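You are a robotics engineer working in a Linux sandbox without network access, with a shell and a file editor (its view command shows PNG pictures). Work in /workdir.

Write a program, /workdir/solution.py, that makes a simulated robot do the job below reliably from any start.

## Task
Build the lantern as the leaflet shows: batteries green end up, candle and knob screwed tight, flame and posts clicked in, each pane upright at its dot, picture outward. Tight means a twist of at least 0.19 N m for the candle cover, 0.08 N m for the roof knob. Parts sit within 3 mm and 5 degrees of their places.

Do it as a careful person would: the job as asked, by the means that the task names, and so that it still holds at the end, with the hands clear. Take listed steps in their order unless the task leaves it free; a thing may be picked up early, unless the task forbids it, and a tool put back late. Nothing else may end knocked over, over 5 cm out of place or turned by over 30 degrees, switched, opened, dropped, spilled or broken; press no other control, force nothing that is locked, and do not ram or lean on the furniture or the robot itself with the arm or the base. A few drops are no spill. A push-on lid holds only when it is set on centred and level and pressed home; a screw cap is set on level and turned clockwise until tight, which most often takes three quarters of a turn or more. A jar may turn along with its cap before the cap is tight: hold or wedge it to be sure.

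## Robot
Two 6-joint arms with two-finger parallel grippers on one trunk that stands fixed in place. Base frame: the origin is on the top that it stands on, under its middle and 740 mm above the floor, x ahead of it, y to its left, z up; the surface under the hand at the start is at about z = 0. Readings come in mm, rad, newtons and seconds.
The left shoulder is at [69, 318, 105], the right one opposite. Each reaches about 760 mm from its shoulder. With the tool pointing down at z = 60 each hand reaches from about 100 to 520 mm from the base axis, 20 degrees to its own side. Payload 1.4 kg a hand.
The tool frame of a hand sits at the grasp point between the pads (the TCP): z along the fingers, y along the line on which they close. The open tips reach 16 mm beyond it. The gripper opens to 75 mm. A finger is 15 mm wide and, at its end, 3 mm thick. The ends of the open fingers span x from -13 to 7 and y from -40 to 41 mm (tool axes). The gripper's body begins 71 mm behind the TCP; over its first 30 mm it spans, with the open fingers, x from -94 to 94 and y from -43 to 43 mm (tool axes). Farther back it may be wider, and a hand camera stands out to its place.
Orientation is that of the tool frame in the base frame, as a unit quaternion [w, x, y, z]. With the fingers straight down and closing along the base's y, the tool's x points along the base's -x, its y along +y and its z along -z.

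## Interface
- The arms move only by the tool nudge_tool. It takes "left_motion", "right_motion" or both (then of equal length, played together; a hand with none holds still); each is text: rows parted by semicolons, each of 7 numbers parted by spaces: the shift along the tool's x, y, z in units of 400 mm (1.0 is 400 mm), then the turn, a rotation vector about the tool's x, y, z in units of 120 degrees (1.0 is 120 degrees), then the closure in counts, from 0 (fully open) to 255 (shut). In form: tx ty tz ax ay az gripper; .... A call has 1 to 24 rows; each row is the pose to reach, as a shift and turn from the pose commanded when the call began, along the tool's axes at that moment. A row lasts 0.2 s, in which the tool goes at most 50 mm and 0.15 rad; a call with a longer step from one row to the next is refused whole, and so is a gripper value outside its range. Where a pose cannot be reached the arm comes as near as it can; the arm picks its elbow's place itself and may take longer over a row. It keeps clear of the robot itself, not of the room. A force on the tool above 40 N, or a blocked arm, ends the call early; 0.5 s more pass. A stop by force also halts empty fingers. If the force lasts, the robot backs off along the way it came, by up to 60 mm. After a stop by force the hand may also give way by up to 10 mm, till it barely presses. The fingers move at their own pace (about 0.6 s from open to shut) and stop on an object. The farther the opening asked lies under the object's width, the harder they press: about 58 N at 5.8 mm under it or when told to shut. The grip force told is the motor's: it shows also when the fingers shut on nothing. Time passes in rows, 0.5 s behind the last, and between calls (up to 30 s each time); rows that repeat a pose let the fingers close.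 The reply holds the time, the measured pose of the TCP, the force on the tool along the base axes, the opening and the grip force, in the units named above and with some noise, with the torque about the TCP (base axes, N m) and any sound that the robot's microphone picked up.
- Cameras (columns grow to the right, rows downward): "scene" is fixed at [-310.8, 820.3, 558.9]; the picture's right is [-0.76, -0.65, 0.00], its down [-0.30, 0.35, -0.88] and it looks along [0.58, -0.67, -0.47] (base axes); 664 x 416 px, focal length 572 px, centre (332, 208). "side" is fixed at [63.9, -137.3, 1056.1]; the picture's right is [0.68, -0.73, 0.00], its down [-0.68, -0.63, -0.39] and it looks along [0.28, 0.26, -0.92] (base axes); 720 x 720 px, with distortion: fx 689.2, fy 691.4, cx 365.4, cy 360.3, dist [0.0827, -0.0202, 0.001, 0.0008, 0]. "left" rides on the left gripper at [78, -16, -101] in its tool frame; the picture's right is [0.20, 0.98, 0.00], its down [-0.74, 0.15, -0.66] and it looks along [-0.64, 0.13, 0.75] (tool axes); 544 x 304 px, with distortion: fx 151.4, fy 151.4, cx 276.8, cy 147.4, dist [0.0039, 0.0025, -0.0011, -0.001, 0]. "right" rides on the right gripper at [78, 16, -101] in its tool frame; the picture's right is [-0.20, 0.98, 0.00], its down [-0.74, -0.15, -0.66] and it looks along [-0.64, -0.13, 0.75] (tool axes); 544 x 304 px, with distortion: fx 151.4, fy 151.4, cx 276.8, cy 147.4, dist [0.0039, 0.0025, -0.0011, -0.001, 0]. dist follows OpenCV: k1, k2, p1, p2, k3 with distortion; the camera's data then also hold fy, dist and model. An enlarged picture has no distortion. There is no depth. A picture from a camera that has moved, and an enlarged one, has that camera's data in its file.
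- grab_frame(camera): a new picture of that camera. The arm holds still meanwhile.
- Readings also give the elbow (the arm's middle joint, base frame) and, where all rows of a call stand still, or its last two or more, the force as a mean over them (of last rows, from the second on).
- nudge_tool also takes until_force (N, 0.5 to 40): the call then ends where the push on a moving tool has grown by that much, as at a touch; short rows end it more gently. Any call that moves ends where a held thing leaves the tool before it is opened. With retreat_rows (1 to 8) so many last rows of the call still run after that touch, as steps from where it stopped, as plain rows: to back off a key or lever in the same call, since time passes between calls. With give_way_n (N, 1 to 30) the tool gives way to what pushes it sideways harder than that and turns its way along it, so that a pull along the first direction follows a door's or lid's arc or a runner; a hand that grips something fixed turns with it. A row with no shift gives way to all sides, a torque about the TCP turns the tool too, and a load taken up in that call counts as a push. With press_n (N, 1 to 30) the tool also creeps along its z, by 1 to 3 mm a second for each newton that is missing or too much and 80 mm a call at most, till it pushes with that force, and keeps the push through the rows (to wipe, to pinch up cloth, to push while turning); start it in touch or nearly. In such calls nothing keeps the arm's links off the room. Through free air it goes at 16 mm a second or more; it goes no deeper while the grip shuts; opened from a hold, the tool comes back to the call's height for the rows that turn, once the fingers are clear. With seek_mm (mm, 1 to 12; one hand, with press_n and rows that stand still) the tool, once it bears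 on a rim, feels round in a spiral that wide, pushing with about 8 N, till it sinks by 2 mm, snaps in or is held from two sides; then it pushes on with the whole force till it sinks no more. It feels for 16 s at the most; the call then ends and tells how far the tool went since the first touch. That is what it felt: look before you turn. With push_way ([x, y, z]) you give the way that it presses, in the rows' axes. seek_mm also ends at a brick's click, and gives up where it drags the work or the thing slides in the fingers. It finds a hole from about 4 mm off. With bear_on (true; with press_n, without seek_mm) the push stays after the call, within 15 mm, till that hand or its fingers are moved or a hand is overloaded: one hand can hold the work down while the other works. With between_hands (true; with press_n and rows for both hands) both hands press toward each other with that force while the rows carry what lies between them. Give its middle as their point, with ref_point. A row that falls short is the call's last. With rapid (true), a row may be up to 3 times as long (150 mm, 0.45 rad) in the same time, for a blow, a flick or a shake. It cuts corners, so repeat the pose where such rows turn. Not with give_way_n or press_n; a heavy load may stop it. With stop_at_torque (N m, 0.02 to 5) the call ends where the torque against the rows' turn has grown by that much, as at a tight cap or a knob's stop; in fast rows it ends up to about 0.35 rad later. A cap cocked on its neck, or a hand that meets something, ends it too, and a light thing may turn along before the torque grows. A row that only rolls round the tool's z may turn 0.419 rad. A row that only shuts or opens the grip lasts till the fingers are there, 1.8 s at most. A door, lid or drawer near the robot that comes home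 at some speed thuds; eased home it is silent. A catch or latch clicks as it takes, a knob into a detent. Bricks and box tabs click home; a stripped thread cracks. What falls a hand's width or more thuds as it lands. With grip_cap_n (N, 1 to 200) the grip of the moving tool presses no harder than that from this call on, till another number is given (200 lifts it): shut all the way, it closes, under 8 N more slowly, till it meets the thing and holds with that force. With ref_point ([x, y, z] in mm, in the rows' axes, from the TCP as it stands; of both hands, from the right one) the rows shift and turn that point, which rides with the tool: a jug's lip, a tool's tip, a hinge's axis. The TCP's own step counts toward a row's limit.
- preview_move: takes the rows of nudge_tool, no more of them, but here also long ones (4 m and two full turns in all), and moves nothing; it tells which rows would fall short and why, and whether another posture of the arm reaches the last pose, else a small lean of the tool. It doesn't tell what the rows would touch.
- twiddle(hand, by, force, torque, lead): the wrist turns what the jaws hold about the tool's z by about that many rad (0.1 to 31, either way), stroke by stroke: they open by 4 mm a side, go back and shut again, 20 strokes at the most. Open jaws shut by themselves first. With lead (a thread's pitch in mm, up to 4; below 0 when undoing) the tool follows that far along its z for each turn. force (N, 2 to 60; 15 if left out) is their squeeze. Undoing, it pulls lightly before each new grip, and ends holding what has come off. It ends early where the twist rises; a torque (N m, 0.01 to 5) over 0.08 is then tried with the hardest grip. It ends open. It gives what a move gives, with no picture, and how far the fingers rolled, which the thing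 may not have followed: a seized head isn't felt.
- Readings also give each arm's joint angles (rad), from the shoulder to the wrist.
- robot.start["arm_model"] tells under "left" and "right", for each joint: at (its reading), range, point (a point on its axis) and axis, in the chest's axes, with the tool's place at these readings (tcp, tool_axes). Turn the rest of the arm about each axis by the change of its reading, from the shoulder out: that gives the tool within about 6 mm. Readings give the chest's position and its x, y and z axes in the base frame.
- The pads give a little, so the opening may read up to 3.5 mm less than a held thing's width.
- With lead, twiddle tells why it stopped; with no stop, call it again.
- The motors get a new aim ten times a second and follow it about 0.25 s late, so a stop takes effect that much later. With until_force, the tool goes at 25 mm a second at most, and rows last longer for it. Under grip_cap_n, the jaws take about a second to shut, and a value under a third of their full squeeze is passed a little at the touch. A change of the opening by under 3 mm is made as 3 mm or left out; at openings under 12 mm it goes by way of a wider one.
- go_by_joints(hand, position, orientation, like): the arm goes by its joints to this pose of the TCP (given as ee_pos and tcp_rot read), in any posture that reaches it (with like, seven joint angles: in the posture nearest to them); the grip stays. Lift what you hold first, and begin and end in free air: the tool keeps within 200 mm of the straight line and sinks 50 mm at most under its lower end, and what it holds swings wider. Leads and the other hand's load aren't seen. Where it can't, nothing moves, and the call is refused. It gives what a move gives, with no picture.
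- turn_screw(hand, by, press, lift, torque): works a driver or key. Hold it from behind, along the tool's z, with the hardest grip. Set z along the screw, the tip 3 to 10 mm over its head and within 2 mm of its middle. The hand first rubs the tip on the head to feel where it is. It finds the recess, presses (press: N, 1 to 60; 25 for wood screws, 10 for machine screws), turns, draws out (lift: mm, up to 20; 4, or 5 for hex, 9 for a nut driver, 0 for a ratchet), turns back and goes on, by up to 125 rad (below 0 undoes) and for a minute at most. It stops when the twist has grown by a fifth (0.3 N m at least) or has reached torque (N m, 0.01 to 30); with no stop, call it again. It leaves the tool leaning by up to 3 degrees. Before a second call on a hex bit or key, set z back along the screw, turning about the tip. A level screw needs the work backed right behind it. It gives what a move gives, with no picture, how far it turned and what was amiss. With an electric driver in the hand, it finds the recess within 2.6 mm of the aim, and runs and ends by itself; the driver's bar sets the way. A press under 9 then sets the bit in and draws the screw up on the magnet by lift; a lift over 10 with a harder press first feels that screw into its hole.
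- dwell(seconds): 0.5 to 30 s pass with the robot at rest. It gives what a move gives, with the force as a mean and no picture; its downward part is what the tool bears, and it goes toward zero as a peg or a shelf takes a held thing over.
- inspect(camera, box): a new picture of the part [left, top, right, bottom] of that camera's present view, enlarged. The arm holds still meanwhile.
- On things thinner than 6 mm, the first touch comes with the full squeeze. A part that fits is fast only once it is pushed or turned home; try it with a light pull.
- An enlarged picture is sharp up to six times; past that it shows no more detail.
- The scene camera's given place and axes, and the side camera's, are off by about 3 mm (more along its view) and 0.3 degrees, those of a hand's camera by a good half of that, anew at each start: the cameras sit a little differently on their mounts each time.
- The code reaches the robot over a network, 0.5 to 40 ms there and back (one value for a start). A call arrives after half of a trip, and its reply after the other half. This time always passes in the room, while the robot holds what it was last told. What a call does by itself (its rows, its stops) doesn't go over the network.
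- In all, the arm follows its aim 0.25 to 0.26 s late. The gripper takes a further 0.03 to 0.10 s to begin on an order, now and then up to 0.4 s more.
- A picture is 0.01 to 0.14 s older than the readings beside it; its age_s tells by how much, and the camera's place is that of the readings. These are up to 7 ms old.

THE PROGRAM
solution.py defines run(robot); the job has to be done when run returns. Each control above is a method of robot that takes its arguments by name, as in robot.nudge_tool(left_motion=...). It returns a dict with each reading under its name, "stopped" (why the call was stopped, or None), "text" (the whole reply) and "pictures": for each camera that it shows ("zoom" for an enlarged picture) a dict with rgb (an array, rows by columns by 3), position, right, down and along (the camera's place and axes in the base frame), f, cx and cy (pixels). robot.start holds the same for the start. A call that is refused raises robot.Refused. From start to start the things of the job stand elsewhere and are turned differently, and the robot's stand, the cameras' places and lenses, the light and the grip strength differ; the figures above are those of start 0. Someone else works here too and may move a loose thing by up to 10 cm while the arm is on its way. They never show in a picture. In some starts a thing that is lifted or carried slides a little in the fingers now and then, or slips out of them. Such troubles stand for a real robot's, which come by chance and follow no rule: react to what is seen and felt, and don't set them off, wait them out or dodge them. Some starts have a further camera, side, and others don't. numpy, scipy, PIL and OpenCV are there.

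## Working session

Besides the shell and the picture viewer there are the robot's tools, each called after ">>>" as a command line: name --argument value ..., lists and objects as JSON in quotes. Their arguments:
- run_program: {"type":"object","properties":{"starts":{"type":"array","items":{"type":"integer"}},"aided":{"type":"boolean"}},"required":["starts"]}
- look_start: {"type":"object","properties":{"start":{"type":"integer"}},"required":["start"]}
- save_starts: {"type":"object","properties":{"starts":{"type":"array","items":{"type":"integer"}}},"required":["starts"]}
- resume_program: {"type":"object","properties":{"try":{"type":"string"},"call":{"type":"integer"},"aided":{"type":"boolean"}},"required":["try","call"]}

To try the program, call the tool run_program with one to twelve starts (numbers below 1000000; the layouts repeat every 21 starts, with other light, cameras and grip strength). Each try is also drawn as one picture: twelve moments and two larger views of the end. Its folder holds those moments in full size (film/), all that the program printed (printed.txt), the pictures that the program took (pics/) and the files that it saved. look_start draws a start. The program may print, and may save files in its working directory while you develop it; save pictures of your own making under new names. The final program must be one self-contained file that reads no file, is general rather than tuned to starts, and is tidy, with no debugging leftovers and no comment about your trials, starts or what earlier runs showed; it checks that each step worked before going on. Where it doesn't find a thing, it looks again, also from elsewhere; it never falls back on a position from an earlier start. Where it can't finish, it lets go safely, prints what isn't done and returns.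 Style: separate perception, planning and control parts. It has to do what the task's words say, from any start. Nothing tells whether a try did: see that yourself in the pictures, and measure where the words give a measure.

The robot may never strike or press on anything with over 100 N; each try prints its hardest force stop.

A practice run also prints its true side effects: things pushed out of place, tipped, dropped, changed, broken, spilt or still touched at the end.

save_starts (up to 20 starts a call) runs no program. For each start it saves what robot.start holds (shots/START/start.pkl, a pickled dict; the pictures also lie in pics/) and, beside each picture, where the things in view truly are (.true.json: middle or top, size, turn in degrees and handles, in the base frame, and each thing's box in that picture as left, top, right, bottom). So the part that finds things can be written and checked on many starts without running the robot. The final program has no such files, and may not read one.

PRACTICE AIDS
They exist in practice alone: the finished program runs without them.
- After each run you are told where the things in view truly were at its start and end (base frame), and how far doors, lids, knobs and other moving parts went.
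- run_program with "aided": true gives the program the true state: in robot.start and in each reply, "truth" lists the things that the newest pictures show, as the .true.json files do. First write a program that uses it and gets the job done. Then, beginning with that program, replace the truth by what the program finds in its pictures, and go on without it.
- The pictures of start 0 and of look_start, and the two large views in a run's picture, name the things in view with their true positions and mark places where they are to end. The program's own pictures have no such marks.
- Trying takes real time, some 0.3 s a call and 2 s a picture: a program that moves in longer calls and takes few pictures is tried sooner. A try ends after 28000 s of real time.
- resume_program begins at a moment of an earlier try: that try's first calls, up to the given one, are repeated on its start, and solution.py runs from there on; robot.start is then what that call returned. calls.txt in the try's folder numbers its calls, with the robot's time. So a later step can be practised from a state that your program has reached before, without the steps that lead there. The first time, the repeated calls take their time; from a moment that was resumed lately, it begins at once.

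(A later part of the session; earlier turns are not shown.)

```bash
cd /workdir && cat src/e_fit.py src/g_eyes.py
```

```text
# ============================================================================
# Perception: pictures, and fitting models to their edges
# ============================================================================

class View:
    """One picture, with its lens and the colour that the table top has in it."""

    def __init__(self, camera, picture, grey=None):
        self.camera = camera
        self.rgb = np.asarray(picture["rgb"]).astype(np.float32)
        self.height, self.width = self.rgb.shape[:2]
        axes = np.column_stack([picture["right"], picture["down"], picture["along"]]).astype(float)
        self.told = pose(Rotation.from_matrix(axes).as_matrix(), picture["position"])
        self.focal = vec(picture["f"], picture.get("fy", picture["f"]))
        self.centre = vec(picture["cx"] - 0.5, picture["cy"] - 0.5)
        self.dist = np.array(picture["dist"], float) if picture.get("dist") is not None else np.zeros(5)
        self.table = np.zeros((0, 3))
        self.grey = np.log(np.median(self.rgb.reshape(-1, 3), axis=0) + 8) if grey is None else grey

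    def trimmed(self, share):
        """Cuts this share off each side."""
        x, y = int(share * self.width), int(share * self.height)
        self.rgb, self.centre = np.ascontiguousarray(self.rgb[y:-y, x:-x]), self.centre - (x, y)
        self.height, self.width = self.rgb.shape[:2]
        return self

    def project(self, points):
        """Pixels of points in the camera's frame; points out of sight land far outside."""
        z = np.maximum(points[..., 2], 1e-6)
        x, y = points[..., 0] / z, points[..., 1] / z
        r2 = np.minimum(x * x + y * y, 6.0)
        k1, k2, p1, p2, k3 = self.dist
        wide = (x * x + y * y > 1.3 * ((self.width / self.focal[0]) ** 2 + (self.height / self.focal[1]) ** 2) / 4)
        gain = 1 + r2 * (k1 + r2 * (k2 + r2 * k3))
        u = np.where(wide, x, x * gain + 2 * p1 * x * y + p2 * (r2 + 2 * x * x))
        v = np.where(wide, y, y * gain + p1 * (r2 + 2 * y * y) + 2 * p2 * x * y)
        pixels = np.stack([u, v], -1) * self.focal + self.centre
        return np.where(points[..., 2:3] > 5, np.clip(pixels, -1e4, 1e4), -1e4)

    def rays(self, pixels):
        """Directions in the camera's frame that belong to pixels."""
        K = np.array([[self.focal[0], 0, self.centre[0]], [0, self.focal[1], self.centre[1]], [0, 0, 1]])
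        flat = cv2.undistortPoints(np.array(pixels, float).reshape(-1, 1, 2), K, self.dist).reshape(-1, 2)
        return unit(np.column_stack([flat, np.ones(len(flat))]))

    def inside(self, pixels, margin=1):
        u, v = pixels[..., 0], pixels[..., 1]
        return (u >= margin) & (v >= margin) & (u <= self.width - 1 - margin) & (v <= self.height - 1 - margin)

    def tones(self, rgb):
        """Brightness and hue against the table top, as the materials are listed."""
        L = np.log(np.maximum(rgb, 0) + 8) - self.grey.astype(np.float32)
        return np.stack([L.mean(-1), L[..., 0] - L[..., 1], L[..., 2] - L[..., 1]], -1)


def likeness(tones, material, strictness=1.0):
    """How well tones suit a material (an index, or an array of them), from 0 to 1."""
    d2 = (((tones - MATERIAL_MEAN[material]) / MATERIAL_SPREAD[material]) ** 2).sum(-1)
    return (1 + d2 * (strictness / 6)) ** -3


def sample(image, pixels):
    """The image's values at an array of pixels."""
    flat = np.asarray(pixels, np.float32).reshape(-1, 2)
    size = len(flat)
    padded = np.zeros((-(-max(size, 1) // 512) * 512, 2), np.float32)
    padded[:size] = flat
    values = cv2.remap(image, padded.reshape(-1, 512, 2), None, cv2.INTER_LINEAR, borderMode=cv2.BORDER_REPLICATE)
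    return values.reshape((-1,) + image.shape[2:])[:size].reshape(np.shape(pixels)[:-1] + image.shape[2:])


def hidden(points, bodies, balls=(np.zeros((0, 3)), np.zeros(0))):
    """Which points, in the camera's frame, lie behind one of the bodies (pose, solids, skin) or balls."""
    rays, (centres, radii) = unit(points), balls
    ahead = rays @ centres.T
    nearest = np.clip(ahead, 0, np.linalg.norm(points, axis=1)[:, None])
    covered = ((centres ** 2).sum(1) - 2 * nearest * ahead + nearest ** 2 < radii ** 2).any(1)
    for T, solids, skin in bodies:
        back = inverse(T)
        for solid in solids:
            centre = T[:3, :3] @ solid.centre + T[:3, 3]
            near = ~covered & (centre @ centre - np.maximum(rays @ centre, 0) ** 2 < (solid.radius + 2 * abs(skin)) ** 2)
            if near.any():
                covered[near] = solid.hides(back[:3, 3], apply(back, points[near]), skin)
    return covered


class Trace:
    """The edges of one shape that one picture should show, and the edges found beside them."""

    CHOICES = 4

    def __init__(self, view, shape, T, bodies, balls):
        self.view, self.T = view, T
        rows = shape.edges(inverse(T)[:3, 3])
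        points = apply(T, rows[:, 0:3])
        pixels = view.project(points)
        ahead = view.project(points + 0.1 * rows[:, 3:6] @ T[:3, :3].T) - pixels
        inward = view.project(points + 0.1 * rows[:, 6:9] @ T[:3, :3].T) - pixels
        normal = unit(ahead) @ np.array([[0, 1.0], [-1, 0]])
        normal *= -np.sign((normal * inward).sum(1))[:, None]
        keep = view.inside(pixels, 3) & (np.linalg.norm(ahead, axis=1) * points[:, 2] > 0.012 * view.focal[0])
        keep[keep] = ~hidden(points[keep], [(T, shape.solids, -0.35)] + bodies, balls)
        self.local, self.pixels, self.normal = rows[keep, 0:3], pixels[keep], normal[keep]
        self.inner, self.outer = rows[keep, 9].astype(int), rows[keep, 10].astype(int)
        self.count = int(keep.sum())
        self.scale = view.focal[0] / np.maximum(points[keep, 2], 1.0)

    def moved(self, T):
        """How far each edge moves across itself, in pixels, if the shape has this pose."""
        return ((self.view.project(apply(T, self.local)) - self.pixels) * self.normal).sum(1)

    def search(self, reach):
        """Finds the likeliest edges within this many pixels across each sample."""
        view = self.view
        step = max(1.0, reach / 28)
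        half = int(reach / step) + 4
        offsets = np.arange(-half, half + 1) * step
        line = self.pixels[:, None] + offsets[None, :, None] * self.normal[:, None]
        side = (self.normal @ np.array([[0, 1.0], [-1, 0]]))[:, None] * 1.2 * step
        image = view.rgb if step < 1.5 else cv2.GaussianBlur(view.rgb, (0, 0), 0.45 * step)
        rgb = (sample(image, line) + sample(image, line + side) + sample(image, line - side)) / 3
        slope = np.linalg.norm(rgb[:, 2:] - rgb[:, :-2], axis=-1)
        before = view.tones((rgb[:, 1:-5] + rgb[:, 0:-6]) / 2)
        after = view.tones((rgb[:, 5:-1] + rgb[:, 6:]) / 2)
        low, mid, high = slope[:, 1:-3], slope[:, 2:-2], slope[:, 3:-1]
        contrast = np.linalg.norm((before - after) * vec(1.0, 1.8, 1.5), axis=-1)
        inner, outer = self.inner[:, None], self.outer[:, None]
        suits = likeness(before, inner) * (0.25 + 0.75 * likeness(after, outer))
        suits *= 1 - 0.6 * likeness(after, inner) / (likeness(after, inner) + likeness(before, inner) + 1e-6)
        merit = (mid >= low) * (mid > high) * suits * contrast ** 2 / (contrast ** 2 + 0.03) * mid / (mid + 6)
        merit *= view.inside(line[:, 3:-3], 1)
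        best = np.argsort(-merit, axis=1)[:, :self.CHOICES]
        low, mid, high = (np.take_along_axis(a, best, 1) for a in (low, mid, high))
        fraction = np.clip(0.5 * (low - high) / np.minimum(low - 2 * mid + high, -1e-6), -0.5, 0.5)
        self.found = offsets[3:-3][best] + fraction * step
        self.merit = np.take_along_axis(merit, best, 1)
        self.step = step


class Fit:
    """Fits standardised unknowns, which start at zero with unit spread, to the edges in pictures.

    places(x) gives, for each sight (view, shape), the shape's pose in the camera's frame;
    screens(x) gives, for each sight, the bodies and the balls that may hide it.
    """

    STRAY = 0.06

    def __init__(self, sights, places, screens, size):
        self.sights, self.places, self.screens = sights, places, screens
        self.x, self.cov = np.zeros(size), np.eye(size)
        rng = np.random.default_rng(1)
        for stage in range(5):
            if not self._trace():
                break
            spread = np.sqrt(((self.J @ self.cov) * self.J).sum(1))
            reach = float(np.clip(2.8 * np.percentile(spread, 85), 5, 110))
            self._search(reach)
            last = reach <= 5
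            starts = np.zeros((1, size))
            if not last:
                draws = rng.standard_normal((60 if stage else 160, size)) @ np.linalg.cholesky(self.cov).T
                starts = np.vstack([starts, draws * rng.uniform(0.4, 1.5, (len(draws), 1))])
            self._settle(starts, max(reach / 7, 1.2), max(reach / 30, 0.7), last)
            if last and stage:
                break
        self._judge()

    def _trace(self):
        places, screens = self.places(self.x), self.screens(self.x)
        self.traces = [Trace(view, shape, T, *hide) for (view, shape), T, hide in zip(self.sights, places, screens)]
        self.live = [k for k, t in enumerate(self.traces) if t.count >= 3]
        if not self.live:
            return False
        columns = []
        for axis in np.eye(len(self.x)):
            moved = self.places(self.x + 1e-3 * axis)
            columns.append(np.concatenate([self.traces[k].moved(moved[k]) for k in self.live]) * 1e3)
        self.J = np.column_stack(columns)
        return True

    def _search(self, reach):
        traces = [self.traces[k] for k in self.live]
        for trace in traces:
            trace.search(reach)
        self.found = np.vstack([t.found for t in traces])
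        self.merit = np.vstack([t.merit for t in traces])
        self.noise = np.concatenate([np.hypot(1.2 * t.step, 0.45 * t.scale) for t in traces])

    def _shares(self, moves, width):
        miss = self.found[None] - moves[:, :, None]
        weight = self.merit * np.exp(-0.5 * np.minimum((miss / width) ** 2, 60))
        total = weight.sum(-1) + self.STRAY
        return weight / total[..., None], total

    def _settle(self, steps, wide, narrow, last):
        J, eye = self.J, np.eye(len(self.x))
        for k, width in enumerate(np.geomspace(wide, narrow, 8)):
            shares, total = self._shares(steps @ J.T, width)
            if k in (2, 5, 7):
                merit = np.log(total).sum(1) * 0.25 - 0.5 * ((steps + self.x) ** 2).sum(1)
                keep = np.argsort(-merit)[:{2: 30, 5: 6, 7: 1}[k]]
                steps, shares = steps[keep], shares[keep]
            trust = 1 / np.maximum(self.noise, 1.5 * width) ** 2
            weights = shares.sum(-1) * trust
            H = (J.T[None] * weights[:, None, :]) @ J + eye
            pull = ((shares * self.found).sum(-1) * trust) @ J - self.x
            steps = np.linalg.solve(H, pull[..., None])[..., 0]
        self.x = self.x + steps[0]
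        self.cov = np.linalg.inv(H[0] if last else (H[0] - eye) / 3 + eye)
        self.moves = J @ steps[0]

    def _judge(self):
        """For each sight: how many samples it has, the share of them that met an edge, and that share by the edges' merit.

        The score counts the samples that met an edge, less something for unlikely unknowns.
        """
        self.counts = [t.count for t in self.traces]
        self.support, self.quality = [0.0] * len(self.traces), [0.0] * len(self.traces)
        at = 0
        for k in self.live:
            t = self.traces[k]
            miss = np.abs(t.found - self.moves[at:at + t.count, None])
            merit = (t.merit * (miss < np.maximum(1.2, 0.4 * t.scale)[:, None])).max(1)
            t.met = merit > self.STRAY
            self.support[k], self.quality[k] = float(t.met.mean()), float(np.minimum(merit / 0.3, 1).mean())
            at += t.count
        self.score = np.dot(self.support, self.counts) - 0.25 * self.x @ self.x


# ============================================================================
# Perception: a rough search by colours
# ============================================================================

class Colours:
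    """For each material, how much each pixel of a picture is like it."""

    def __init__(self, view):
        self.view, self.tones = view, view.tones(cv2.GaussianBlur(view.rgb, (0, 0), 1.0))
        self.maps, self.sighted = {}, []

    def at(self, material, points):
        """The likeness at points in the camera's frame; NaN out of view."""
        if material not in self.maps:
            self.maps[material] = np.pad(likeness(self.tones, material, 2.5), 1, constant_values=np.nan)
        view, depth = self.view, np.maximum(points[..., 2], 1e-3)
        u, v = (np.clip(points[..., k] / depth * view.focal[k] + view.centre[k] + 1.5, 0, size + 1).astype(np.int32)
                for k, size in enumerate((view.width, view.height)))
        return self.maps[material][v, u]


def probes(parts, eye, step):
    """Pairs of points just inside and outside the outlines of parts (kind, pose), and the materials inside."""
    rows = []
    for kind, T in parts:
        E = kind.shape.edges(apply(inverse(T), eye))
        E = E[E[:, 10] == 0]
        rows.append(np.column_stack([apply(T, E[:, :3]), E[:, 3:6] @ T[:3, :3].T, E[:, 6:9] @ T[:3, :3].T, E[:, 9]]))
    E = np.vstack(rows)
    E = E[::1 + len(E) // 120]
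    sight = unit(E[:, :3] - eye)
    out = unit(np.cross(E[:, 3:6], sight))
    out *= -np.sign((out * E[:, 6:9]).sum(1))[:, None] * step
    bodies = [(shift(*-eye) @ T, kind.shape.solids, -0.35) for kind, T in parts]
    rim = ~hidden(E[:, :3] + out - eye + (300 if len(parts) == 1 else 0) * sight, bodies)
    return E[rim, :3] - out[rim], E[rim, :3] + out[rim], E[rim, 9].astype(int)


def hunches(colours, eye, parts, spots, pitch, span):
    """For each spot on the table: how well the outlines of parts fit there at best, and at which yaw."""
    reach = max(np.linalg.norm(apply(T, kind.points)[:, :2], axis=1).max() for kind, T in parts)
    yaws = np.linspace(0, span, int(span * reach / pitch / 1.5) + 1, endpoint=False)
    scores = np.zeros((len(spots), len(yaws)))
    cells = np.unique(np.round(unit(spots - eye[:3, 3]) * 3), axis=0, return_inverse=True)[1].ravel()
    for cell in range(cells.max() + 1):
        some = np.flatnonzero(cells == cell)
        middle = spots[some].mean(0)
        origins = apply(inverse(eye), spots[some]).astype(np.float32)[:, None]
        step = max(0.7 * pitch, 2 * norm(middle - eye[:3, 3]) / colours.view.focal[0])
        for k, yaw in enumerate(yaws):
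            inner, outer, materials = probes([(kind, turn_z(yaw) @ T) for kind, T in parts], eye[:3, 3] - middle, step)
            for material in np.unique(materials):
                a, b = (colours.at(material, origins + (side[materials == material] @ eye[:3, :3]).astype(np.float32))
                        for side in (inner, outer))
                scores[some, k] += np.nan_to_num((a - b) / (a + b + 0.25), nan=0.1).clip(-0.1, 0.55).sum(1) / len(materials) / 0.55
    return scores.max(1), yaws[scores.argmax(1)]


# ============================================================================
# Perception: looking at things
# ============================================================================

class Eyes:
    """Takes pictures and corrects the belief by them."""

    ENOUGH, GOOD, CLEAR = 0.42, 0.7, 0.85
    BLUR = vec(0.08, 0.08, 0.08, 0.0015, 0.0015, 0.0015)

    def __init__(self, robot, belief):
        self.robot, self.belief = robot, belief
        self.lenses = {name: View(name, picture) for name, picture in robot.start["pictures"].items()}

    def eye(self, camera):
        return self.belief.frame(self.belief.cameras[camera])

    def part(self, camera, box):
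        reply = self.robot.inspect(camera=camera, box=[int(round(v)) for v in box])
        return View(camera, reply["pictures"]["zoom"], self.lenses[camera].grey)

    def panorama(self, camera):
        """All that a camera sees, pieced together from enlarged pictures."""
        lens, count = self.lenses[camera], 3 if camera in HANDS else 2
        size = vec(lens.width, lens.height)
        span = size / (count - 0.1)
        corners = itertools.product(*np.linspace(0, size - span, count).T)
        tiles = [self.robot.inspect(camera=camera, box=[int(v) for v in (*low, *(low + span))])["pictures"]["zoom"] for low in corners]
        focal = tiles[0]["f"]
        gain = focal / lens.focal[0]
        centre, canvas = (lens.centre + 0.5) * gain, np.zeros((*(size[::-1] * gain).astype(int), 3), np.uint8)
        for tile in tiles:
            k = focal / tile["f"]
            warp = np.column_stack([k * np.eye(2), centre - 0.5 - k * vec(tile["cx"] - 0.5, tile["cy"] - 0.5)])
            cv2.warpAffine(np.asarray(tile["rgb"], np.uint8), warp, canvas.shape[1::-1], canvas, borderMode=cv2.BORDER_TRANSPARENT)
        return View(camera, dict(tiles[0], rgb=canvas, f=focal, fy=focal, cx=centre[0], cy=centre[1]), lens.grey).trimmed(0.022)

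    def close_up(self, camera, points, margin):
        """An enlarged picture of these points and so many mm around them; None if they are out of view."""
        lens, local = self.lenses[camera], apply(inverse(self.eye(camera)), points)
        pixels = lens.project(local)
        seen = lens.inside(pixels, 4)
        if not seen.any():
            return None
        size = vec(lens.width, lens.height)
        border = margin * lens.focal[0] / local[seen, 2].min()
        low, high = pixels[seen].min(0) - border, pixels[seen].max(0) + border
        half = size / 2 * np.clip(((high - low) / size).max(), 1 / 6, 1)
        middle = np.clip((low + high) / 2, half, size - half)
        return self.part(camera, np.concatenate([middle - half, middle + half]))

    def screens(self, camera, x=None):
        """What may hide something from a camera: bodies in its frame, and the arms' balls."""
        belief = self.belief
        back = inverse(belief.frame(belief.cameras[camera], x))
        things = belief.things + [finger for hand in HANDS for finger in belief.fingers[hand].values()]
        bodies = {thing: (back @ belief.frame(thing, x), thing.kind.shape.solids, thing.kind.skin) for thing in things}
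        bodies.update({hand: (back @ belief.frame(hand, x), PALM, 2.0) for hand in HANDS})
        centres, radii = (np.concatenate(a) for a in zip(*([b[-COARSE_BALLS:] for b in belief.balls(hand)] for hand in HANDS)))
        centres = apply(back, centres)
        outside = np.linalg.norm(centres, axis=1) > radii + 3
        return bodies, (centres[outside], radii[outside])

    def sees(self, camera, points, but=()):
        """Which of these points a camera has in view."""
        local = apply(inverse(self.eye(camera)), points)
        bodies, balls = self.screens(camera)
        covered = hidden(local, [body for thing, body in bodies.items() if thing not in but], balls)
        return self.lenses[camera].inside(self.lenses[camera].project(local), 4) & ~covered

    def due(self, view, thing):
        """The share of a thing's edges under which a picture hints that it has shifted.

        A slide in the fingers shows best from the other hand. A hand sees its own pane edge on, which tells nothing of that.
        """
        if thing.parent == view.camera and thing.kind in PANES.values():
            return 0.0
        return self.CLEAR if view.camera in HANDS and thing.parent == OTHER[view.camera] else self.GOOD

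    def study(self, view, things, jolts=True):
        """Corrects the belief by a picture. Tells for each thing in view the share of its edges that were found."""
        shares, things, tried = {}, list(things), set()
        if view is None:
            return shares
        fit, K = self.fit(view, things)
        while True:
            seen = {t: share for t, share, count in zip(things, fit.support, fit.counts) if count >= 8}
            shares.update(seen)
            if not seen:
                return shares
            worst = min(seen, key=seen.get)
            suspects = [t for t in seen if seen[t] < self.due(view, t) and root_of(t) not in tried]
            if jolts and suspects:
                suspect = min(suspects, key=seen.get)
                tried.add(root_of(suspect))
                fit, K = self.second_opinion(view, things, suspect, fit, K)
            elif seen[worst] >= self.ENOUGH:
                self.accept(fit, K)
                return shares
            elif len(seen) > 1:
                things = [t for t in seen if t is not worst]
                fit, K = self.fit(view, things)
            else:
                return shares

    def accept(self, fit, K, only=None):
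        """Takes a fit into the belief; or only what it tells of some things."""
        change, gain = K @ fit.x, K @ (np.eye(len(fit.x)) - fit.cov) @ K.T
        if only:
            others = np.ones(len(change), bool)
            for thing in only:
                others[thing.slot] = False
            change[others], gain[np.ix_(others, others)] = 0, 0
        self.belief.correct(change, gain)

    def second_opinion(self, view, things, suspect, fit, K):
        """Fits again under each guess at what has shifted, and keeps the one that explains much more."""
        belief, k, guesses = self.belief, things.index(suspect), []
        if view.camera in HANDS and len({root_of(t) for t, count in zip(things, fit.counts) if count >= 8}) > 1:
            guesses.append((belief.shake, view.camera))
        guesses.append((belief.jolt, suspect))
        if suspect.parent in HANDS:
            guesses += [(belief.slip, suspect, depth) for depth in (-8, 8, 16)]
            if view.camera == OTHER[suspect.parent]:
                guesses += [(belief.slip, suspect, 4, angle) for angle in (-0.4, 0.4)] + [(self.search_grip, view, suspect)]
        if root_of(suspect) is not suspect and not suspect.fixed:
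            guesses.append((belief.unsettle, suspect))
        before, least = belief.snapshot(), max(fit.support[k] + min(0.14, (1 - fit.support[k]) / 2), 0.58)
        best = fit.score + 7, before, fit, K
        for allow, *arguments in guesses:
            belief.restore(before)
            allow(*arguments)
            other, other_K = self.fit(view, things)
            if other.support[k] > least and other.score > best[0]:
                trace("jolted", allow.__name__, suspect.kind.name, fit.support[k], other.support[k], fit.score, other.score)
                best = other.score + 3, belief.snapshot(), other, other_K
        belief.restore(best[1])
        return best[2:]

    def search_grip(self, view, thing):
        """Supposes that a held thing has slid and turned between the pads to where its colours best suit a picture."""
        pads, spots = shift(0, 0, 6) @ turn_x(math.pi / 2), box_corners(range(-42, 43, 6), range(-42, 43, 6), (0,))
        eye, T = inverse(self.belief.frame(thing.parent) @ pads) @ self.eye(view.camera), turn_z(-1) @ inverse(pads) @ thing.local
        scores, yaws = hunches(Colours(view), eye, [(thing.kind, T)], spots, 5, 2)
        thing.local = pads @ standing(*spots[scores.argmax()], yaws[scores.argmax()]) @ T
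        self.belief.jolt(thing)

    def fit(self, view, things):
        """Fits things to a picture. Gives the fit, and how the state follows from its unknowns."""
        belief, camera = self.belief, self.belief.cameras[view.camera]
        middles = [shift(*t.kind.middle) for t in things]
        weight = np.tile(vec(1, 1, 1, 50, 50, 50), len(things))
        G = np.vstack([belief.slope(t, camera, belief.frame(t) @ M) for t, M in zip(things, middles)]) * weight[:, None]
        blur = (np.tile(self.BLUR, len(things)) * weight) ** 2
        values, vectors = np.linalg.eigh(G @ belief.P @ G.T + np.diag(blur))
        standard = vectors / np.sqrt(values)
        K, B = belief.P @ G.T @ standard, (blur / weight)[:, None] * standard

        def places(u):
            x = belief.x + K @ u
            back = inverse(belief.frame(camera, x))
            return [back @ belief.frame(t, x) @ M @ nudge_of(b) @ inverse(M) for t, M, b in zip(things, middles, (B @ u).reshape(-1, 6))]

        def screens(u):
            bodies, balls = self.screens(view.camera, x=belief.x + K @ u)
            return [([body for other, body in bodies.items() if other is not t], balls) for t in things]

        return Fit([(view, t.kind.shape) for t in things], places, screens, len(values)), K

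    def look(self, cameras, things, points, margin=14):
        """Studies a close-up of these points from each camera that has them in view; tells the best shares."""
        best = {}
        for camera in cameras:
            if camera in self.lenses and self.sees(camera, points, but=things).any():
                for thing, share in self.study(self.close_up(camera, points, margin), things).items():
                    best[thing] = max(best.get(thing, 0), share)
        return best
```

```bash
cd /workdir && cat src/l_scout.py src/m_job.py src/c_parts.py
```

```text
# ============================================================================
# Control: taking the cameras round the table
# ============================================================================

class Scout:
    """Moves the hands' cameras until all things have been found."""

    def __init__(self, belief, eyes, arms):
        self.belief, self.eyes, self.arms = belief, eyes, arms
        self.finder = Finder(belief, eyes)
        self.fixed = [camera for camera in eyes.lenses if camera not in HANDS]
        self.visits = []

    def study_fingers(self, hand):
        points = apply(self.belief.frame(hand), box_corners((-20, 7), (-55, 55), (-30, 16)))
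        self.eyes.study(self.eyes.close_up(hand, points, 5), self.belief.fingers[hand].values(), jolts=False)

    def survey(self):
        """Finds the whole kit."""
        belief, arms, finder = self.belief, self.arms, self.finder
        for hand in HANDS:
            arms.anchor(hand)
            arms.follow(hand, [belief.posture(hand) - vec(0, 0.5, 0, 0, 0, 0), REST], closure=0)
        for hand in HANDS:
            for k, posture in enumerate(SURVEY):
                arms.go(hand, posture * vec(SIDE[hand], 1, 1, 1, SIDE[hand], SIDE[hand]), margin=36)
                finder.scan(self.eyes.panorama(hand))
                if k < 3:
                    self.study_fingers(hand)
            arms.go(hand, REST)
        for camera in self.fixed:
            finder.scan(self.eyes.panorama(camera))
        tried = []
        while finder.missing() and len(tried) < 24:
            doubtful = [t for kind in finder.missing() for t in finder.loose(kind) if not finder.sure(t) and tried.count(t) < 3]
            tried.append(doubtful[0] if doubtful else None)
            self.peek(apply(belief.frame(tried[-1]), tried[-1].kind.middle) if doubtful else self.least_seen())
        if finder.missing():
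            raise Trouble("not found: " + ", ".join(kind.name for kind in finder.missing()))
        finder.settle()

    def least_seen(self, centre=None, reach=160.0):
        """The spot that the cameras have seen least of, near a centre or near any known thing."""
        centres = [self.belief.frame(t)[:3, 3] for t in self.finder.loose() if t.kind is not BAR] if centre is None else [centre]
        beyond = np.maximum(cdist(TABLE_SPOTS, centres or [np.zeros(3)]).min(1) - reach, 0)
        best = np.argmin(self.finder.covered + beyond / 120)
        self.finder.covered += 0.5 * (np.linalg.norm(TABLE_SPOTS - TABLE_SPOTS[best], axis=1) < 70)
        return TABLE_SPOTS[best]

    def go_to_see(self, point, distance, steepness, ignore):
        """Brings a hand's camera to see a point from a side that has not been tried. Tells which hand, if any."""
        belief = self.belief
        earlier = unit(np.reshape([eye for spot, eye in self.visits if norm(spot - point) < 80], (-1, 3)) - point)

        def wish(offsets):
            lengths, ways = np.linalg.norm(offsets, axis=1), unit(offsets)
            again = np.maximum((ways @ earlier.T).max(1, initial=0) - 0.8, 0)
            return ((lengths - distance) / 90) ** 2 + (np.maximum(steepness - ways[:, 2], 0) / 0.15) ** 2 + 25 * again

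        near = "left" if point[1] > 0 else "right"
        for hand in sorted(HANDS, key=lambda h: (belief.held(h) is not None, h != near)):
            way = way_to_see(self.eyes, hand, [point], wish, Room(belief, hand, other=REST), ignore=ignore, margin=40)
            if way is not None:
                self.arms.go(OTHER[hand], REST)
                self.arms.go(hand, way[-1], margin=36, known=way)
                self.visits.append((point, self.eyes.eye(hand)[:3, 3]))
                return hand
        return None

    def peek(self, point, reach=0.0):
        """Scans the table round a point."""
        belief = self.belief
        ignore = [t for t in belief.things if root_of(t).lost or norm(apply(belief.frame(t), t.kind.middle) - point) < 30]
        hand = self.go_to_see(point, 280, 0.72, ignore)
        if hand:
            self.finder.scan(self.eyes.panorama(hand), reach)

    def behold(self, thing):
        """Tells whether a thing shows on its parent, from one of several sides."""
        self.visits = []
        for _ in range(3):
            T = self.belief.frame(thing)
            hand = self.go_to_see(apply(T, thing.kind.middle + 0.3 * thing.kind.high * UP), 200, 0.4, [thing])
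            if hand and self.eyes.look([hand], [thing, thing.parent], apply(T, thing.kind.points), 30).get(thing, 0) >= 0.5:
                return True
        return False

    def recover(self, thing):
        """Finds again a thing on the table that has been moved or has fallen."""
        belief, finder = self.belief, self.finder
        last = belief.frame(thing)[:3, 3] * (1, 1, 0) + 10 * UP
        if thing.kind not in QUARRIES:
            raise Trouble(f"the {thing.kind.name} has fallen and cannot be taken up")
        thing.sightings, finder.covered[:], self.visits = [], 0, []
        belief.jolt(thing)
        for attempt in range(16):
            reach = 135 if attempt < 2 else 260 if attempt < 6 else 900
            if not thing.lost:
                self.peek(apply(belief.frame(thing), thing.kind.middle), reach)
            elif attempt in (2, 6):
                for hand in HANDS:
                    self.arms.go(hand, REST)
                for camera in self.fixed:
                    finder.scan(self.eyes.panorama(camera), reach)
            else:
                self.peek(self.least_seen(last, reach / 2) if attempt else last, reach)
            if not thing.lost and finder.sure(thing):
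                return finder.rest(thing)
        thing.lost = True
        raise Trouble(f"the {thing.kind.name} is not to be found")


# ============================================================================
# The job
# ============================================================================

def leaflet_steps(base):
    """The seats in the order of the leaflet's steps. A seat is made up once the earlier ones are filled."""
    for name, x in (("middle", 0), ("second", -1), ("third", 1)):
        yield Seat(BATTERY, base, shift(x * CELL_PITCH, 0, CELL_FLOOR), (14,), 0.6, [base], name=f"{name} battery")
    cover = Seat(COVER, base, shift(0, 0, BASE_TOP), (51, 14), 1.0, [base], twist=0.38, pitch=3.0)
    yield cover
    yield Seat(FLAME, cover.occupant, shift(0, 0, 55), (7,), 0.5, [cover.occupant, base], clicks=True)
    marks = [base]
    for k, (x, y) in enumerate(CORNERS):
        post = Seat(POST, base, shift(x * POST_PITCH, y * POST_PITCH, BASE_TOP), (12,), 0.9, [base], clicks=True, name=f"post {k + 1}")
        yield post
        marks.append(post.occupant)
    for k, colour in enumerate(SIDES):
        yield Seat(PANES[colour], base, turn_z(k * math.pi / 2) @ shift(0, -POST_PITCH, BASE_TOP), (110,), 1.5, marks)
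    frame = Seat(FRAME, base, shift(0, 0, POST_TOP), (7,), 1.1, marks)
    yield frame
    roof = Seat(ROOF, frame.occupant, shift(0, 0, 1.5), (6.5,), 1.4, [frame.occupant] + marks)
    yield roof
    yield Seat(KNOB, roof.occupant, shift(0, 0, 62.2), (7.5,), 0.6, [roof.occupant], twist=0.2, pitch=0.95)


class Job:
    """Works through the leaflet, one checked step after the other."""

    def __init__(self, robot):
        self.belief = Belief(robot.start)
        self.eyes, self.arms = Eyes(robot, self.belief), Arms(robot, self.belief)
        self.worker, self.scout = Worker(self.belief, self.eyes, self.arms), Scout(self.belief, self.eyes, self.arms)
        self.base, self.area, self.doing = None, None, "finding the parts"

    def build(self):
        self.prepare()
        for seat in leaflet_steps(self.base):
            self.doing = seat.name
            self.complete(seat)

    def prepare(self):
        self.scout.survey()
        finder = self.scout.finder
        self.base = finder.loose(BASE)[0]
        spots = np.array([self.belief.frame(t)[:3, 3] * (1, 1, 0) for t in self.belief.things if t.kind is not BAR])
        self.area = Solid(np.vstack([spots - 9 * UP, spots + 9 * UP]))
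        trace("found", [(t.kind.name, self.belief.frame(t)[:3, 3].round().tolist(), round(finder.merit(t), 1)) for t in finder.loose()])

    def in_hand(self):
        return self.belief.held("left") or self.belief.held("right")

    def complete(self, seat):
        """Keeps at one step until its part sits right."""
        troubles, self.belief.wariness = [], 0.0
        for _ in range(24):
            try:
                if troubles and not troubles[-1].mended:
                    self.mend(troubles[-1], seat)
                if self.worker.filled(seat):
                    trace("DONE", self.doing, self.worker.offset(seat.occupant, seat))
                    seat.occupant.fixed = True
                    return self.belief.put(seat.occupant, seat.place(self.belief), spreads(0.25, 0.25, 0.004, 0.004), seat.parent)
                self.advance(seat)
            except (Trouble, self.arms.robot.Refused) as trouble:
                trace("TROUBLE", self.doing, repr(trouble))
                troubles.append(trouble if isinstance(trouble, Trouble) else Trouble(trouble))
                if len(troubles) > 11:
                    raise
                print(f"Another go at the {seat.name}: {trouble}.")
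        raise Trouble(f"the {seat.name} does not come to sit right")

    def supply(self, kind):
        """The parts of a kind that are still to be built in."""
        things = [t for t in self.belief.things if t.kind is kind and root_of(t) is not self.base]
        if not things:
            raise Trouble(f"no {kind.name} is left")
        if all(root_of(t).lost for t in things):
            raise Lost(root_of(things[0]))
        return [t for t in things if not root_of(t).lost]

    def resting_place(self, thing, spare=20.0):
        """Where a held part can be left as it hangs: cost and the tool's pose there."""
        return plan_rest(self.belief, thing, pose(self.belief.frame(thing)[:3, :3]), [], self.area, spare)

    def options(self, seat):
        """The moves that lead toward filling an empty seat: cost, skill and its arguments."""
        belief, worker, kind, held = self.belief, self.worker, seat.kind, self.in_hand()
        if held:
            thing, cost, options = held, np.inf, [(turn_costs(belief, held, seat).min() + RISKY, worker.insert, (held, seat))]
            if kind is not FLAME and np.isfinite(seat_costs(belief, held.parent, held, seat, worker.grip[None])[0]):
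                effort, tool = plan_rest(belief, held, shift(), [worker.grip], self.area)
                options.append((effort, worker.straighten, (held, tool)))
            if kind is not POST and kind not in PANES.values():
                effort, tool = self.resting_place(held)
                options.append((effort + 4, worker.set_down, (held, tool)))
        else:
            (cost, hand, grip), thing = min(((plan_transfer(belief, t, seat), t) for t in self.supply(kind)), key=lambda plan: plan[0][0])
            cost += crowding(belief, self.base)
            options = [(cost, worker.pick, (thing, hand, grip))]
        parts = belief.family(self.base)
        handles = [t for t in parts if t.kind is POST] or [t for t in parts if t.kind is COVER]
        if cost > 2.5 and handles and kind not in (FRAME, ROOF, KNOB):
            effort, goal = plan_lantern(belief, self.base, thing, seat, self.area)
            options.append((effort, worker.slide, (self.base, handles, goal)))
        if cost > 4 and thing.parent is None and kind not in PANES.values():
            effort, *stopover = plan_stopover(belief, thing, seat, self.area)
            options.append((effort + 2, worker.shift_over, (thing, *stopover)))
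        options = [option for option in options if np.isfinite(option[0])]
        if not options:
            raise Stranded(thing)
        return options

    def advance(self, seat):
        """Makes the next move toward filling a seat."""
        worker, held = self.worker, self.in_hand()
        if held and not np.isfinite(turn_costs(self.belief, held, seat)).any():
            worker.find_in_hand(held)
        if held and self.arms.gentle(held.parent):
            return self.unload(held.parent)
        if held and seat.moves[-2:] != [worker.insert] * 2 and np.isfinite(turn_costs(self.belief, held, seat)).any():
            seat.moves.append(worker.insert)
            return worker.insert(held, seat)
        if seat.occupant:
            thing, seat.fast = seat.occupant, False
            cost, hand, grip = plan_regrip(self.belief, thing, seat)
            trace("again", seat.name, cost, worker.offset(thing, seat))
            if not np.isfinite(cost):
                raise Trouble(f"no grip on the {seat.name}")
            if worker.entered(seat):
                return worker.refit(thing, seat, hand, grip)
            worker.pick(thing, hand, grip)
            seat.occupant = None
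            return None
        options = sorted(self.options(seat), key=lambda option: option[0] + 3 * seat.moves.count(option[1]))
        trace("plan", seat.name, [(o[1].__name__, round(float(o[0]), 1)) for o in options], *[(o[2][1], round(180 - tilt_of(o[2][2]) / DEG)) for o in options[:1] if o[1] in (worker.pick, worker.shift_over)])
        _, skill, arguments = options[0]
        seat.moves.append(skill)
        return skill(*arguments)

    def mend(self, trouble, seat):
        """Gets the hands clear after a trouble, and finds again what was lost in it."""
        belief, worker, thing = self.belief, self.worker, getattr(trouble, "thing", None)
        if isinstance(trouble, Dropped) and thing.parent in HANDS:
            aside, height = worker.offset(thing, seat)
            if aside < 5 and height < seat.mouths[0] + 22:
                worker.leave_in(thing, seat, 0)
            elif thing.kind in PANES.values():
                rack, slot = thing.home
                belief.put(thing, belief.frame(rack) @ slot, spreads(2, 2, 0.05, 0.02), rack)
            else:
                self.give_up(thing, seat)
        for hand in HANDS:
            worker.withdraw(hand)
        if thing and root_of(thing).parent in HANDS:
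            worker.find_in_hand(thing)
        elif thing:
            self.scout.recover(root_of(thing))
            if thing.parent is not None and not self.scout.behold(thing) and not self.has_sunk(thing, seat):
                self.give_up(thing, seat)
                self.scout.recover(thing)
        trouble.mended = True

    def has_sunk(self, thing, seat):
        """Looks whether a part that was believed to stand high in its seat is at the bottom of it."""
        if thing is not seat.occupant or self.worker.offset(thing, seat)[1] < 3:
            return False
        self.worker.leave_in(thing, seat, 0)
        return self.scout.behold(thing)

    def give_up(self, thing, seat):
        """Takes in that a thing has fallen somewhere."""
        self.belief.put(thing, flattened(self.belief.frame(thing)), spreads(30, 0.2, 0.01, 1))
        thing.lost = True
        if seat.occupant is thing:
            seat.occupant, seat.fast = None, False

    def unload(self, hand):
        """Lays what a hand holds on a free spot of the table, a tight one if need be."""
        for spare in (20, 0, -15):
            if thing := self.belief.held(hand):
                cost, tool = self.resting_place(thing, spare)
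                if np.isfinite(cost):
                    self.worker.set_down(thing, tool)

    def leave(self):
        """Puts down whatever is held and takes both hands clear."""
        for hand in HANDS:
            for move in (self.worker.withdraw, self.unload, lambda h: self.arms.go(h, REST)):
                with contextlib.suppress(Trouble, self.arms.robot.Refused):
                    move(hand)


def run(robot):
    job = Job(robot)
    try:
        job.build()
    except (Trouble, robot.Refused, ValueError, LookupError) as trouble:
        print(f"Not done: {job.doing} and the steps after it ({trouble}).")
    else:
        print("The lantern is built.")
    job.leave()


# ============================================================================
# Models: the kit
# ============================================================================

BASE_TOP, HOLDER_TOP, CELL_FLOOR, POST_TOP = 24.0, 38.0, 24.0, 134.0
POST_PITCH, CELL_PITCH, DOT_REACH = 48.0, 16.6, 61.0
SIDES = {"green": (0, -1), "blue": (1, 0), "pink": (0, 1), "yellow": (-1, 0)}
CORNERS = ((1, -1), (1, 1), (-1, 1), (-1, -1))


def base_shape():
    s = Shape().body(square(68.5, 0), square(68.5, BASE_TOP - 1.5)).body(ring(25.6, 20), ring(25.6, HOLDER_TOP - 1.2))
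    s.oblong((69.75, 69.75), [(-9, 0.3), (0, 0.3), (0, 23.9), (-9, 23.9)], ["brown"] * 3, count=(14, 14), inset=9)
    for colour, (x, y) in SIDES.items():
        s.lathe([(9, 24.3), (5, 24.3), (0, 24.3)], ["brown", colour], (x * DOT_REACH, y * DOT_REACH), 14)
    for x, y in CORNERS:
        s.oblong((5, 5), [(3, BASE_TOP), (1, BASE_TOP), (0.5, BASE_TOP - 1), (0.5, 10)], ["brown", "brown", "hollow"],
                 (x * POST_PITCH, y * POST_PITCH), (3, 3), 0.5)
    s.lathe([(30, BASE_TOP), (25.65, BASE_TOP), (25.65, HOLDER_TOP), (20, HOLDER_TOP)], ["brown", "black", "black"],
            count=36, flanks=[1])
    for x in (-1, 0, 1):
        s.lathe([(9, HOLDER_TOP), (7.45, HOLDER_TOP), (7.45, 25)], ["black", "hollow"], (x * CELL_PITCH, 0), 12)
    return s


def battery_shape(r=7.0, re=6.9, z0=0.3, zg=36.2, z1=49.5):
    s = Shape().body(ring(6.7, 0.5), ring(6.7, 49.3))
    return s.lathe([(0, z0), (re, z0), (r, 2), (r, zg), (r, 48), (re, z1), (0, z1)],
                   ["black", "black", "black", "lime", "lime", "lime"], count=18, skip=(2, 4), flanks=(2, 3))


def cover_shape(r=29.0, z0=0.0, z1=62.0):
    s = Shape().body(ring(28.8, 0.3, count=24), ring(28.8, 61.3, count=24))
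    s.lathe([(20, z0), (r, z0), (r, z1), (20, z1)], ["wax", "wax", "wax top"], count=40, flanks=[1])
    return s.lathe([(9, z1), (3.0, z1 - 0.7), (3.0, 55)], ["wax top", "wax"], count=12)


def flame_shape(rp=2.7, z0=0.0, r0=1.9, rs=3.8, zs=6.8, r1=6.2, z1=9.6, r2=6.35, z2=17.5, r3=3.8, z3=25.9, r4=0.3, z4=34.0):
    s = Shape().body(ring(3.6, 7.3), ring(6, 10), ring(6.1, 17.8), ring(0.2, 33)).body(ring(2.5, 0.3), ring(2.5, 7))
    profile = [(0, z0), (r0, z0), (rp, 1.2), (rp, zs), (rs, zs), (r1, z1), (r2, z2), (r3, z3), (r4, z4)]
    return s.lathe(profile, ["wax"] * 3 + ["orange"] * 5, count=14, flanks=(2, 4, 5, 6, 7))


def post_shape(h=8.0, top=110.0, peg=12.0, hp=5.0, rt=3.5, zt=115.0, rc=2.3, zc=116.9):
    s = Shape().body(square(7.8, 0.2), square(7.8, top - 0.3)).body(square(hp - 0.3, -peg + 0.5), square(hp - 0.3, 0))
    s.body(ring(3, top - 1, count=8), ring(3, zt, count=8))
    s.uprights((h, h), (0, top), "brown", count=16).uprights((hp, hp), (-peg + 1.5, 0), "brown", count=4)
    for x, y in CORNERS:
        s.oblong((2, 2), [(-1, top - 5), (0, top - 5), (0, top), (-1, top)], ["brown"] * 3, ((h - 2) * x, (h - 2) * y), (2, 2), skip=(1,))
    s.oblong((h, h), [(-2, 0), (0, 0), (0, 5)], ["brown"] * 2, count=(2, 2), inset=-2.5)
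    s.oblong((hp - 0.6, hp - 0.6), [(-2, -peg), (0, -peg), (0.6, -peg + 1.5)], ["brown"] * 2, count=(3, 3))
    return s.lathe([(rt, top), (rt, zt), (rc, zc), (0, zc)], ["brown"] * 3, count=10, flanks=(0, 1))


def sheet_shape(material, w=43.1, t=1.45, top=109.0):
    s = Shape().body(box_corners((0.3 - w, w - 0.3), (0.15 - t, t - 0.15), (0.2, top - 0.2)))
    s.oblong((w, t), [(-1, 0), (0, 0), (0, top), (-1, top)], [material] * 3, count=(20, 1))
    return s.uprights((w, t), (0, top), material, count=20)


def frame_shape(h=60.75, z0=0.0, z1=7.9, o=35.15, r=3.85, c=0.5):
    s = Shape()
    for k in range(4):
        s.body(apply(turn_z(k * math.pi / 2), box_corners((-60, 60), (36, 60), (1.2, 6.8))))
    s.oblong((h, h), [(-9, z0), (0, z0), (0, z1), (-9, z1)], ["brown"] * 3, count=(14, 14), inset=4)
    s.oblong((o, o), [(9, z1), (0, z1 - c), (0, z0 + c), (9, z0)], ["brown"] * 3, count=(10, 10), inset=2)
    for x, y in CORNERS:
        s.lathe([(9, z1), (r, z1 - c), (r, z0 + c), (9, z0)], ["brown", "hollow", "brown"], (x * POST_PITCH, y * POST_PITCH), 10)
    return s


def roof_shape(h=65.7, z0=6.5, z1=10.4, ha=19.0, za=41.5, hb=16.65, hb2=16.65, zb=60.0, r=2.4, zs=69.7, hp=34.0):
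    s = Shape().body(square(h - 0.5, z0 + 0.3), square(h - 0.5, z1 - 0.3), square(ha - 0.5, za - 0.5))
    s.body(box_corners((0.7 - hb, hb - 0.7), (0.7 - hb2, hb2 - 0.7), (za - 3, zb + 0.5))).body(square(hp - 0.5, 0.3), square(hp - 0.5, z0))
    s.body(ring(2.6, zb - 1, count=8), ring(2.6, zs - 0.5, count=8))
    s.oblong((h, h), [(-9, z0), (0, z0), (0, z1), (ha - h, za)], ["slate"] * 3, count=(14, 14), inset=3)
    s.oblong((hb, hb2), [(0, za), (0, zb), (-5, zb)], ["slate"] * 2, count=(5, 5), inset=2)
    s.uprights((hb - 0.4, hb2 - 0.4), (za, zb - 1), "slate", count=4)
    s.oblong((hp, hp), [(-9, 0), (0, 0), (0, z0)], ["slate"] * 2, count=(8, 8), inset=2)
    for x, y in CORNERS:
        s.line(vec(h * x, h * y, z1), vec(ha * x, ha * y, za), [(x * (za - z1), 0, h - ha), (0, y * (za - z1), h - ha)], ("slate",) * 2, 10)
    return s.lathe([(9, zb), (r, zb), (r, zs - 0.4), (0, zs - 0.4)], ["slate", "brass", "brass"], count=12, flanks=[1])


def knob_shape(r=11.4, z0=0.0, z1=12.4, r2=9.1, z2=18.2, r3=5.8, z3=22.7, z4=22.9):
    s = Shape().body(ring(r - 0.5, 0.4), ring(r - 0.5, z1), ring(r2 - 0.5, z2), ring(r3 - 0.5, z3 - 0.4))
    profile = [(0, z0), (r, z0), (r, z1), (r2, z2), (r3, z3), (0.1, z4)]
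    return s.lathe(profile, ["brass"] * 2 + ["red"] * 3, count=20, flanks=(1, 2, 3, 4))


def board_shape(hx, hy, top):
    s = Shape().body(box_corners((0.5 - hx, hx - 0.5), (0.5 - hy, hy - 0.5), (0, top - 0.5)))
    return s.oblong((hx, hy), [(-5, 0), (0, 0), (0, top), (-5, top)], ["wood"] * 3, count=(int(hx / 5) + 1, int(hy / 5) + 1), inset=3)


def stand_shape(hx=35.0, hy=76.0, z0=4.0, near=38.0, far=58.0):
    s = board_shape(hx, hy, z0)
    for side in (-1, 1):
        middle, half = (0, side * (near + far) / 2), (hx, (far - near) / 2)
        s.body(box_corners((0.5 - hx, hx - 0.5), (side * near, side * far), (0, 17.5))).uprights(half, (z0, 18), "wood", middle, 3)
    return s


BASE = Kind("base", base_shape())
BATTERY = Kind("battery", battery_shape(), 0, 14.0, [((0, 0, 44), 8)], (-30, -15, 0, 12, 22, 32, 42), [((0, 0, 43), 5.5)])
COVER = Kind("candle cover", cover_shape(), 0, 58.0, [((0, 0, 48), 10)], (-15, 0, 10, 20, 30, 40), [((0, 0, 38), 10)])
FLAME = Kind("flame", flame_shape(), 0, 12.8, [((0, 0, 15), 6.2), ((0, 0, 18.5), 6.2)],
             (-110, -90, -70, -48, -42, -20, 0, 22, 40, 70, 76, 80, 90, 110))
POST = Kind("post", post_shape(), 4, 16.0, [((0, 0, 80), 10), ((0, 0, 98), 10)], low_holds=[((0, 0, 95), 6)])
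PANE_HOLDS = [((x, 0, z), 11) for x in (-6, 6) for z in (68, 78, 88)]
PANES = {colour: Kind(name + " pane", sheet_shape(colour), 1, 3.0, PANE_HOLDS, (10, 16, 22, 28, 34, 41, 48))
         for colour, name in (("green", "giraffe"), ("blue", "fish"), ("pink", "flower"), ("yellow", "butterfly"))}
FRAME = Kind("top frame", frame_shape(), 4, 26.0, [((x, y, 5), 8) for x in (-8, 8) for y in (-48, 48)],
             low_holds=[((x, y, 4.5), 5.5) for x in (-8, 8) for y in (-48, 48)], low_tilts=(-12, 0, 12, 22))
ROOF = Kind("roof", roof_shape(), 4, 33.5, [((0, 0, 54), 8)])
KNOB = Kind("knob", knob_shape(), 0, 23.0, [((0, 0, 8.5), 6.5)], (-20, 0, 15, 22, 29, 36), [((0, 0, 7.5), 6.5)],
            [side * tilt for side in (-1, 1) for tilt in (45, 55, 65, 75, 90, 108, 125)])
BAR = Kind("bar", board_shape(105, 22.5, 17), 2)
PANE_RACK = Kind("pane rack", board_shape(116, 60, 14), 2)
POST_RACK = Kind("post rack", board_shape(105, 30, 19), 2)
STAND = Kind("stand", stand_shape(), 2)
LEAFLET = Kind("leaflet", sheet_shape("paper", 210, 1, 298))
```

```bash
cd /workdir && cat runs/071_start247/printed.txt | head -30; ls runs/071_start247/pics | head -20; ls runs/071_start247/pics | wc -l; cat > /tmp/expo.py <<'E'
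import glob,cv2,numpy as np,re,os
seen={}
for d in sorted(glob.glob('runs/*_start*')):
    s=int(d.split('start')[1])
    if s in seen: continue
    row={}
    for cam in ('left','right','scene','side'):
        f=sorted(glob.glob(d+f'/pics/000_{cam}.png'))
        if f:
            im=cv2.imread(f[0])[...,::-1]
            med=np.median(im.reshape(-1,3),0)
            row[cam]=(med.astype(int).tolist(), round(float((im.min(2)>=250).mean()),2), round(float((im.max(2)>=250).mean()),2))
    if row: seen[s]=row
print(len(seen))
rows=[(max(v[0]),s,c,v) for s,r in seen.items() for c,v in r.items()]
rows.sort(reverse=True)
for r in rows[:30]: print(r)
print('...')
for r in rows[-8:]: print(r)
print(seen.get(247))
E
python /tmp/expo.py
```

```text
Another go at the candle cover: the candle cover is not where it was expected.
Another go at the candle cover: the candle cover is not to be found.
Another go at the candle cover: the candle cover is not where it was expected.
Another go at the candle cover: the candle cover is not to be found.
Another go at the candle cover: the candle cover is not where it was expected.
Another go at the candle cover: the candle cover is not to be found.
Another go at the candle cover: the candle cover is not where it was expected.
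Another go at the candle cover: the candle cover is not to be found.
Another go at the candle cover: the candle cover is not where it was expected.
The candle cover stands still under a twist of 0.41 N m.
Another go at the flower pane: the flower pane is not where it was expected.
Another go at the flower pane: the pane rack is not to be found.
Another go at the flower pane: the pane rack is not where it was expected.
Another go at the flower pane: the flower pane is not where it was expected.
Another go at the flower pane: the pane rack is not to be found.
Another go at the flower pane: the pane rack is not where it was expected.
Another go at the flower pane: the flower pane is not where it was expected.
Another go at the flower pane: the flower pane has fallen and cannot be taken up.
Another go at the flower pane: the flower pane is not where it was expected.
Another go at the flower pane: the flower pane has fallen and cannot be taken up.
Another go at the flower pane: the flower pane is not where it was expected.
Not done: flower pane and the steps after it (the flower pane has fallen and cannot be taken up).
000_left.json
000_left.png
000_right.json
000_right.png
000_scene.json
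000_scene.png
000_side.json
000_side.png
008_zoom.json
008_zoom.png
009_zoom.json
009_zoom.png
010_zoom.json
010_zoom.png
011_zoom.json
011_zoom.png
012_zoom.json
012_zoom.png
013_zoom.json
013_zoom.png
3014
52
(255, 247, 'left', ([255, 255, 254], 0.66, 0.82))
(178, 234, 'side', ([178, 157, 136], 0.01, 0.12))
(174, 244, 'side', ([174, 153, 128], 0.01, 0.09))
(161, 244, 'left', ([161, 139, 114], 0.0, 0.04))
(156, 215, 'left', ([156, 141, 119], 0.0, 0.02))
(155, 232, 'scene', ([155, 130, 102], 0.0, 0.04))
(155, 216, 'left', ([155, 140, 122], 0.0, 0.01))
(154, 222, 'left', ([154, 134, 114], 0.0, 0.0))
(152, 307, 'left', ([152, 135, 114], 0.0, 0.03))
(152, 213, 'left', ([152, 128, 107], 0.0, 0.01))
(151, 308, 'left', ([151, 125, 100], 0.0, 0.0))
(150, 305, 'scene', ([150, 133, 109], 0.0, 0.03))
(149, 245, 'left', ([149, 133, 114], 0.0, 0.03))
(146, 303, 'left', ([146, 126, 103], 0.0, 0.06))
(146, 237, 'left', ([146, 132, 114], 0.0, 0.01))
(146, 236, 'side', ([146, 131, 112], 0.0, 0.01))
(146, 228, 'left', ([146, 127, 107], 0.0, 0.0))
(146, 226, 'left', ([146, 129, 110], 0.0, 0.0))
(146, 217, 'left', ([146, 127, 107], 0.0, 0.02))
(145, 310, 'side', ([145, 127, 105], 0.0, 0.04))
(145, 241, 'left', ([145, 133, 116], 0.0, 0.12))
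(145, 238, 'left', ([145, 135, 119], 0.0, 0.02))
(145, 236, 'left', ([145, 131, 112], 0.0, 0.0))
(145, 220, 'scene', ([145, 128, 109], 0.0, 0.04))
(143, 232, 'left', ([143, 132, 115], 0.0, 0.01))
(143, 224, 'left', ([143, 127, 109], 0.0, 0.0))
(142, 238, 'scene', ([142, 127, 108], 0.01, 0.04))
(142, 227, 'left', ([142, 129, 107], 0.0, 0.05))
(141, 242, 'left', ([141, 120, 95], 0.0, 0.0))
(141, 225, 'left', ([141, 123, 101], 0.0, 0.04))
...
(104, 228, 'right', ([104, 87, 67], 0.0, 0.0))
(103, 219, 'scene', ([103, 88, 73], 0.0, 0.0))
(102, 311, 'right', ([102, 87, 73], 0.0, 0.0))
(101, 245, 'side', ([101, 89, 76], 0.0, 0.0))
(98, 309, 'side', ([98, 88, 76], 0.0, 0.0))
(98, 219, 'right', ([98, 90, 81], 0.0, 0.0))
(95, 241, 'side', ([95, 83, 71], 0.0, 0.0))
(78, 303, 'side', ([78, 67, 57], 0.0, 0.0))
{'left': ([255, 255, 254], 0.66, 0.82), 'right': ([134, 107, 80], 0.0, 0.01), 'scene': ([131, 115, 98], 0.0, 0.0), 'side': ([110, 95, 81], 0.0, 0.02)}
```

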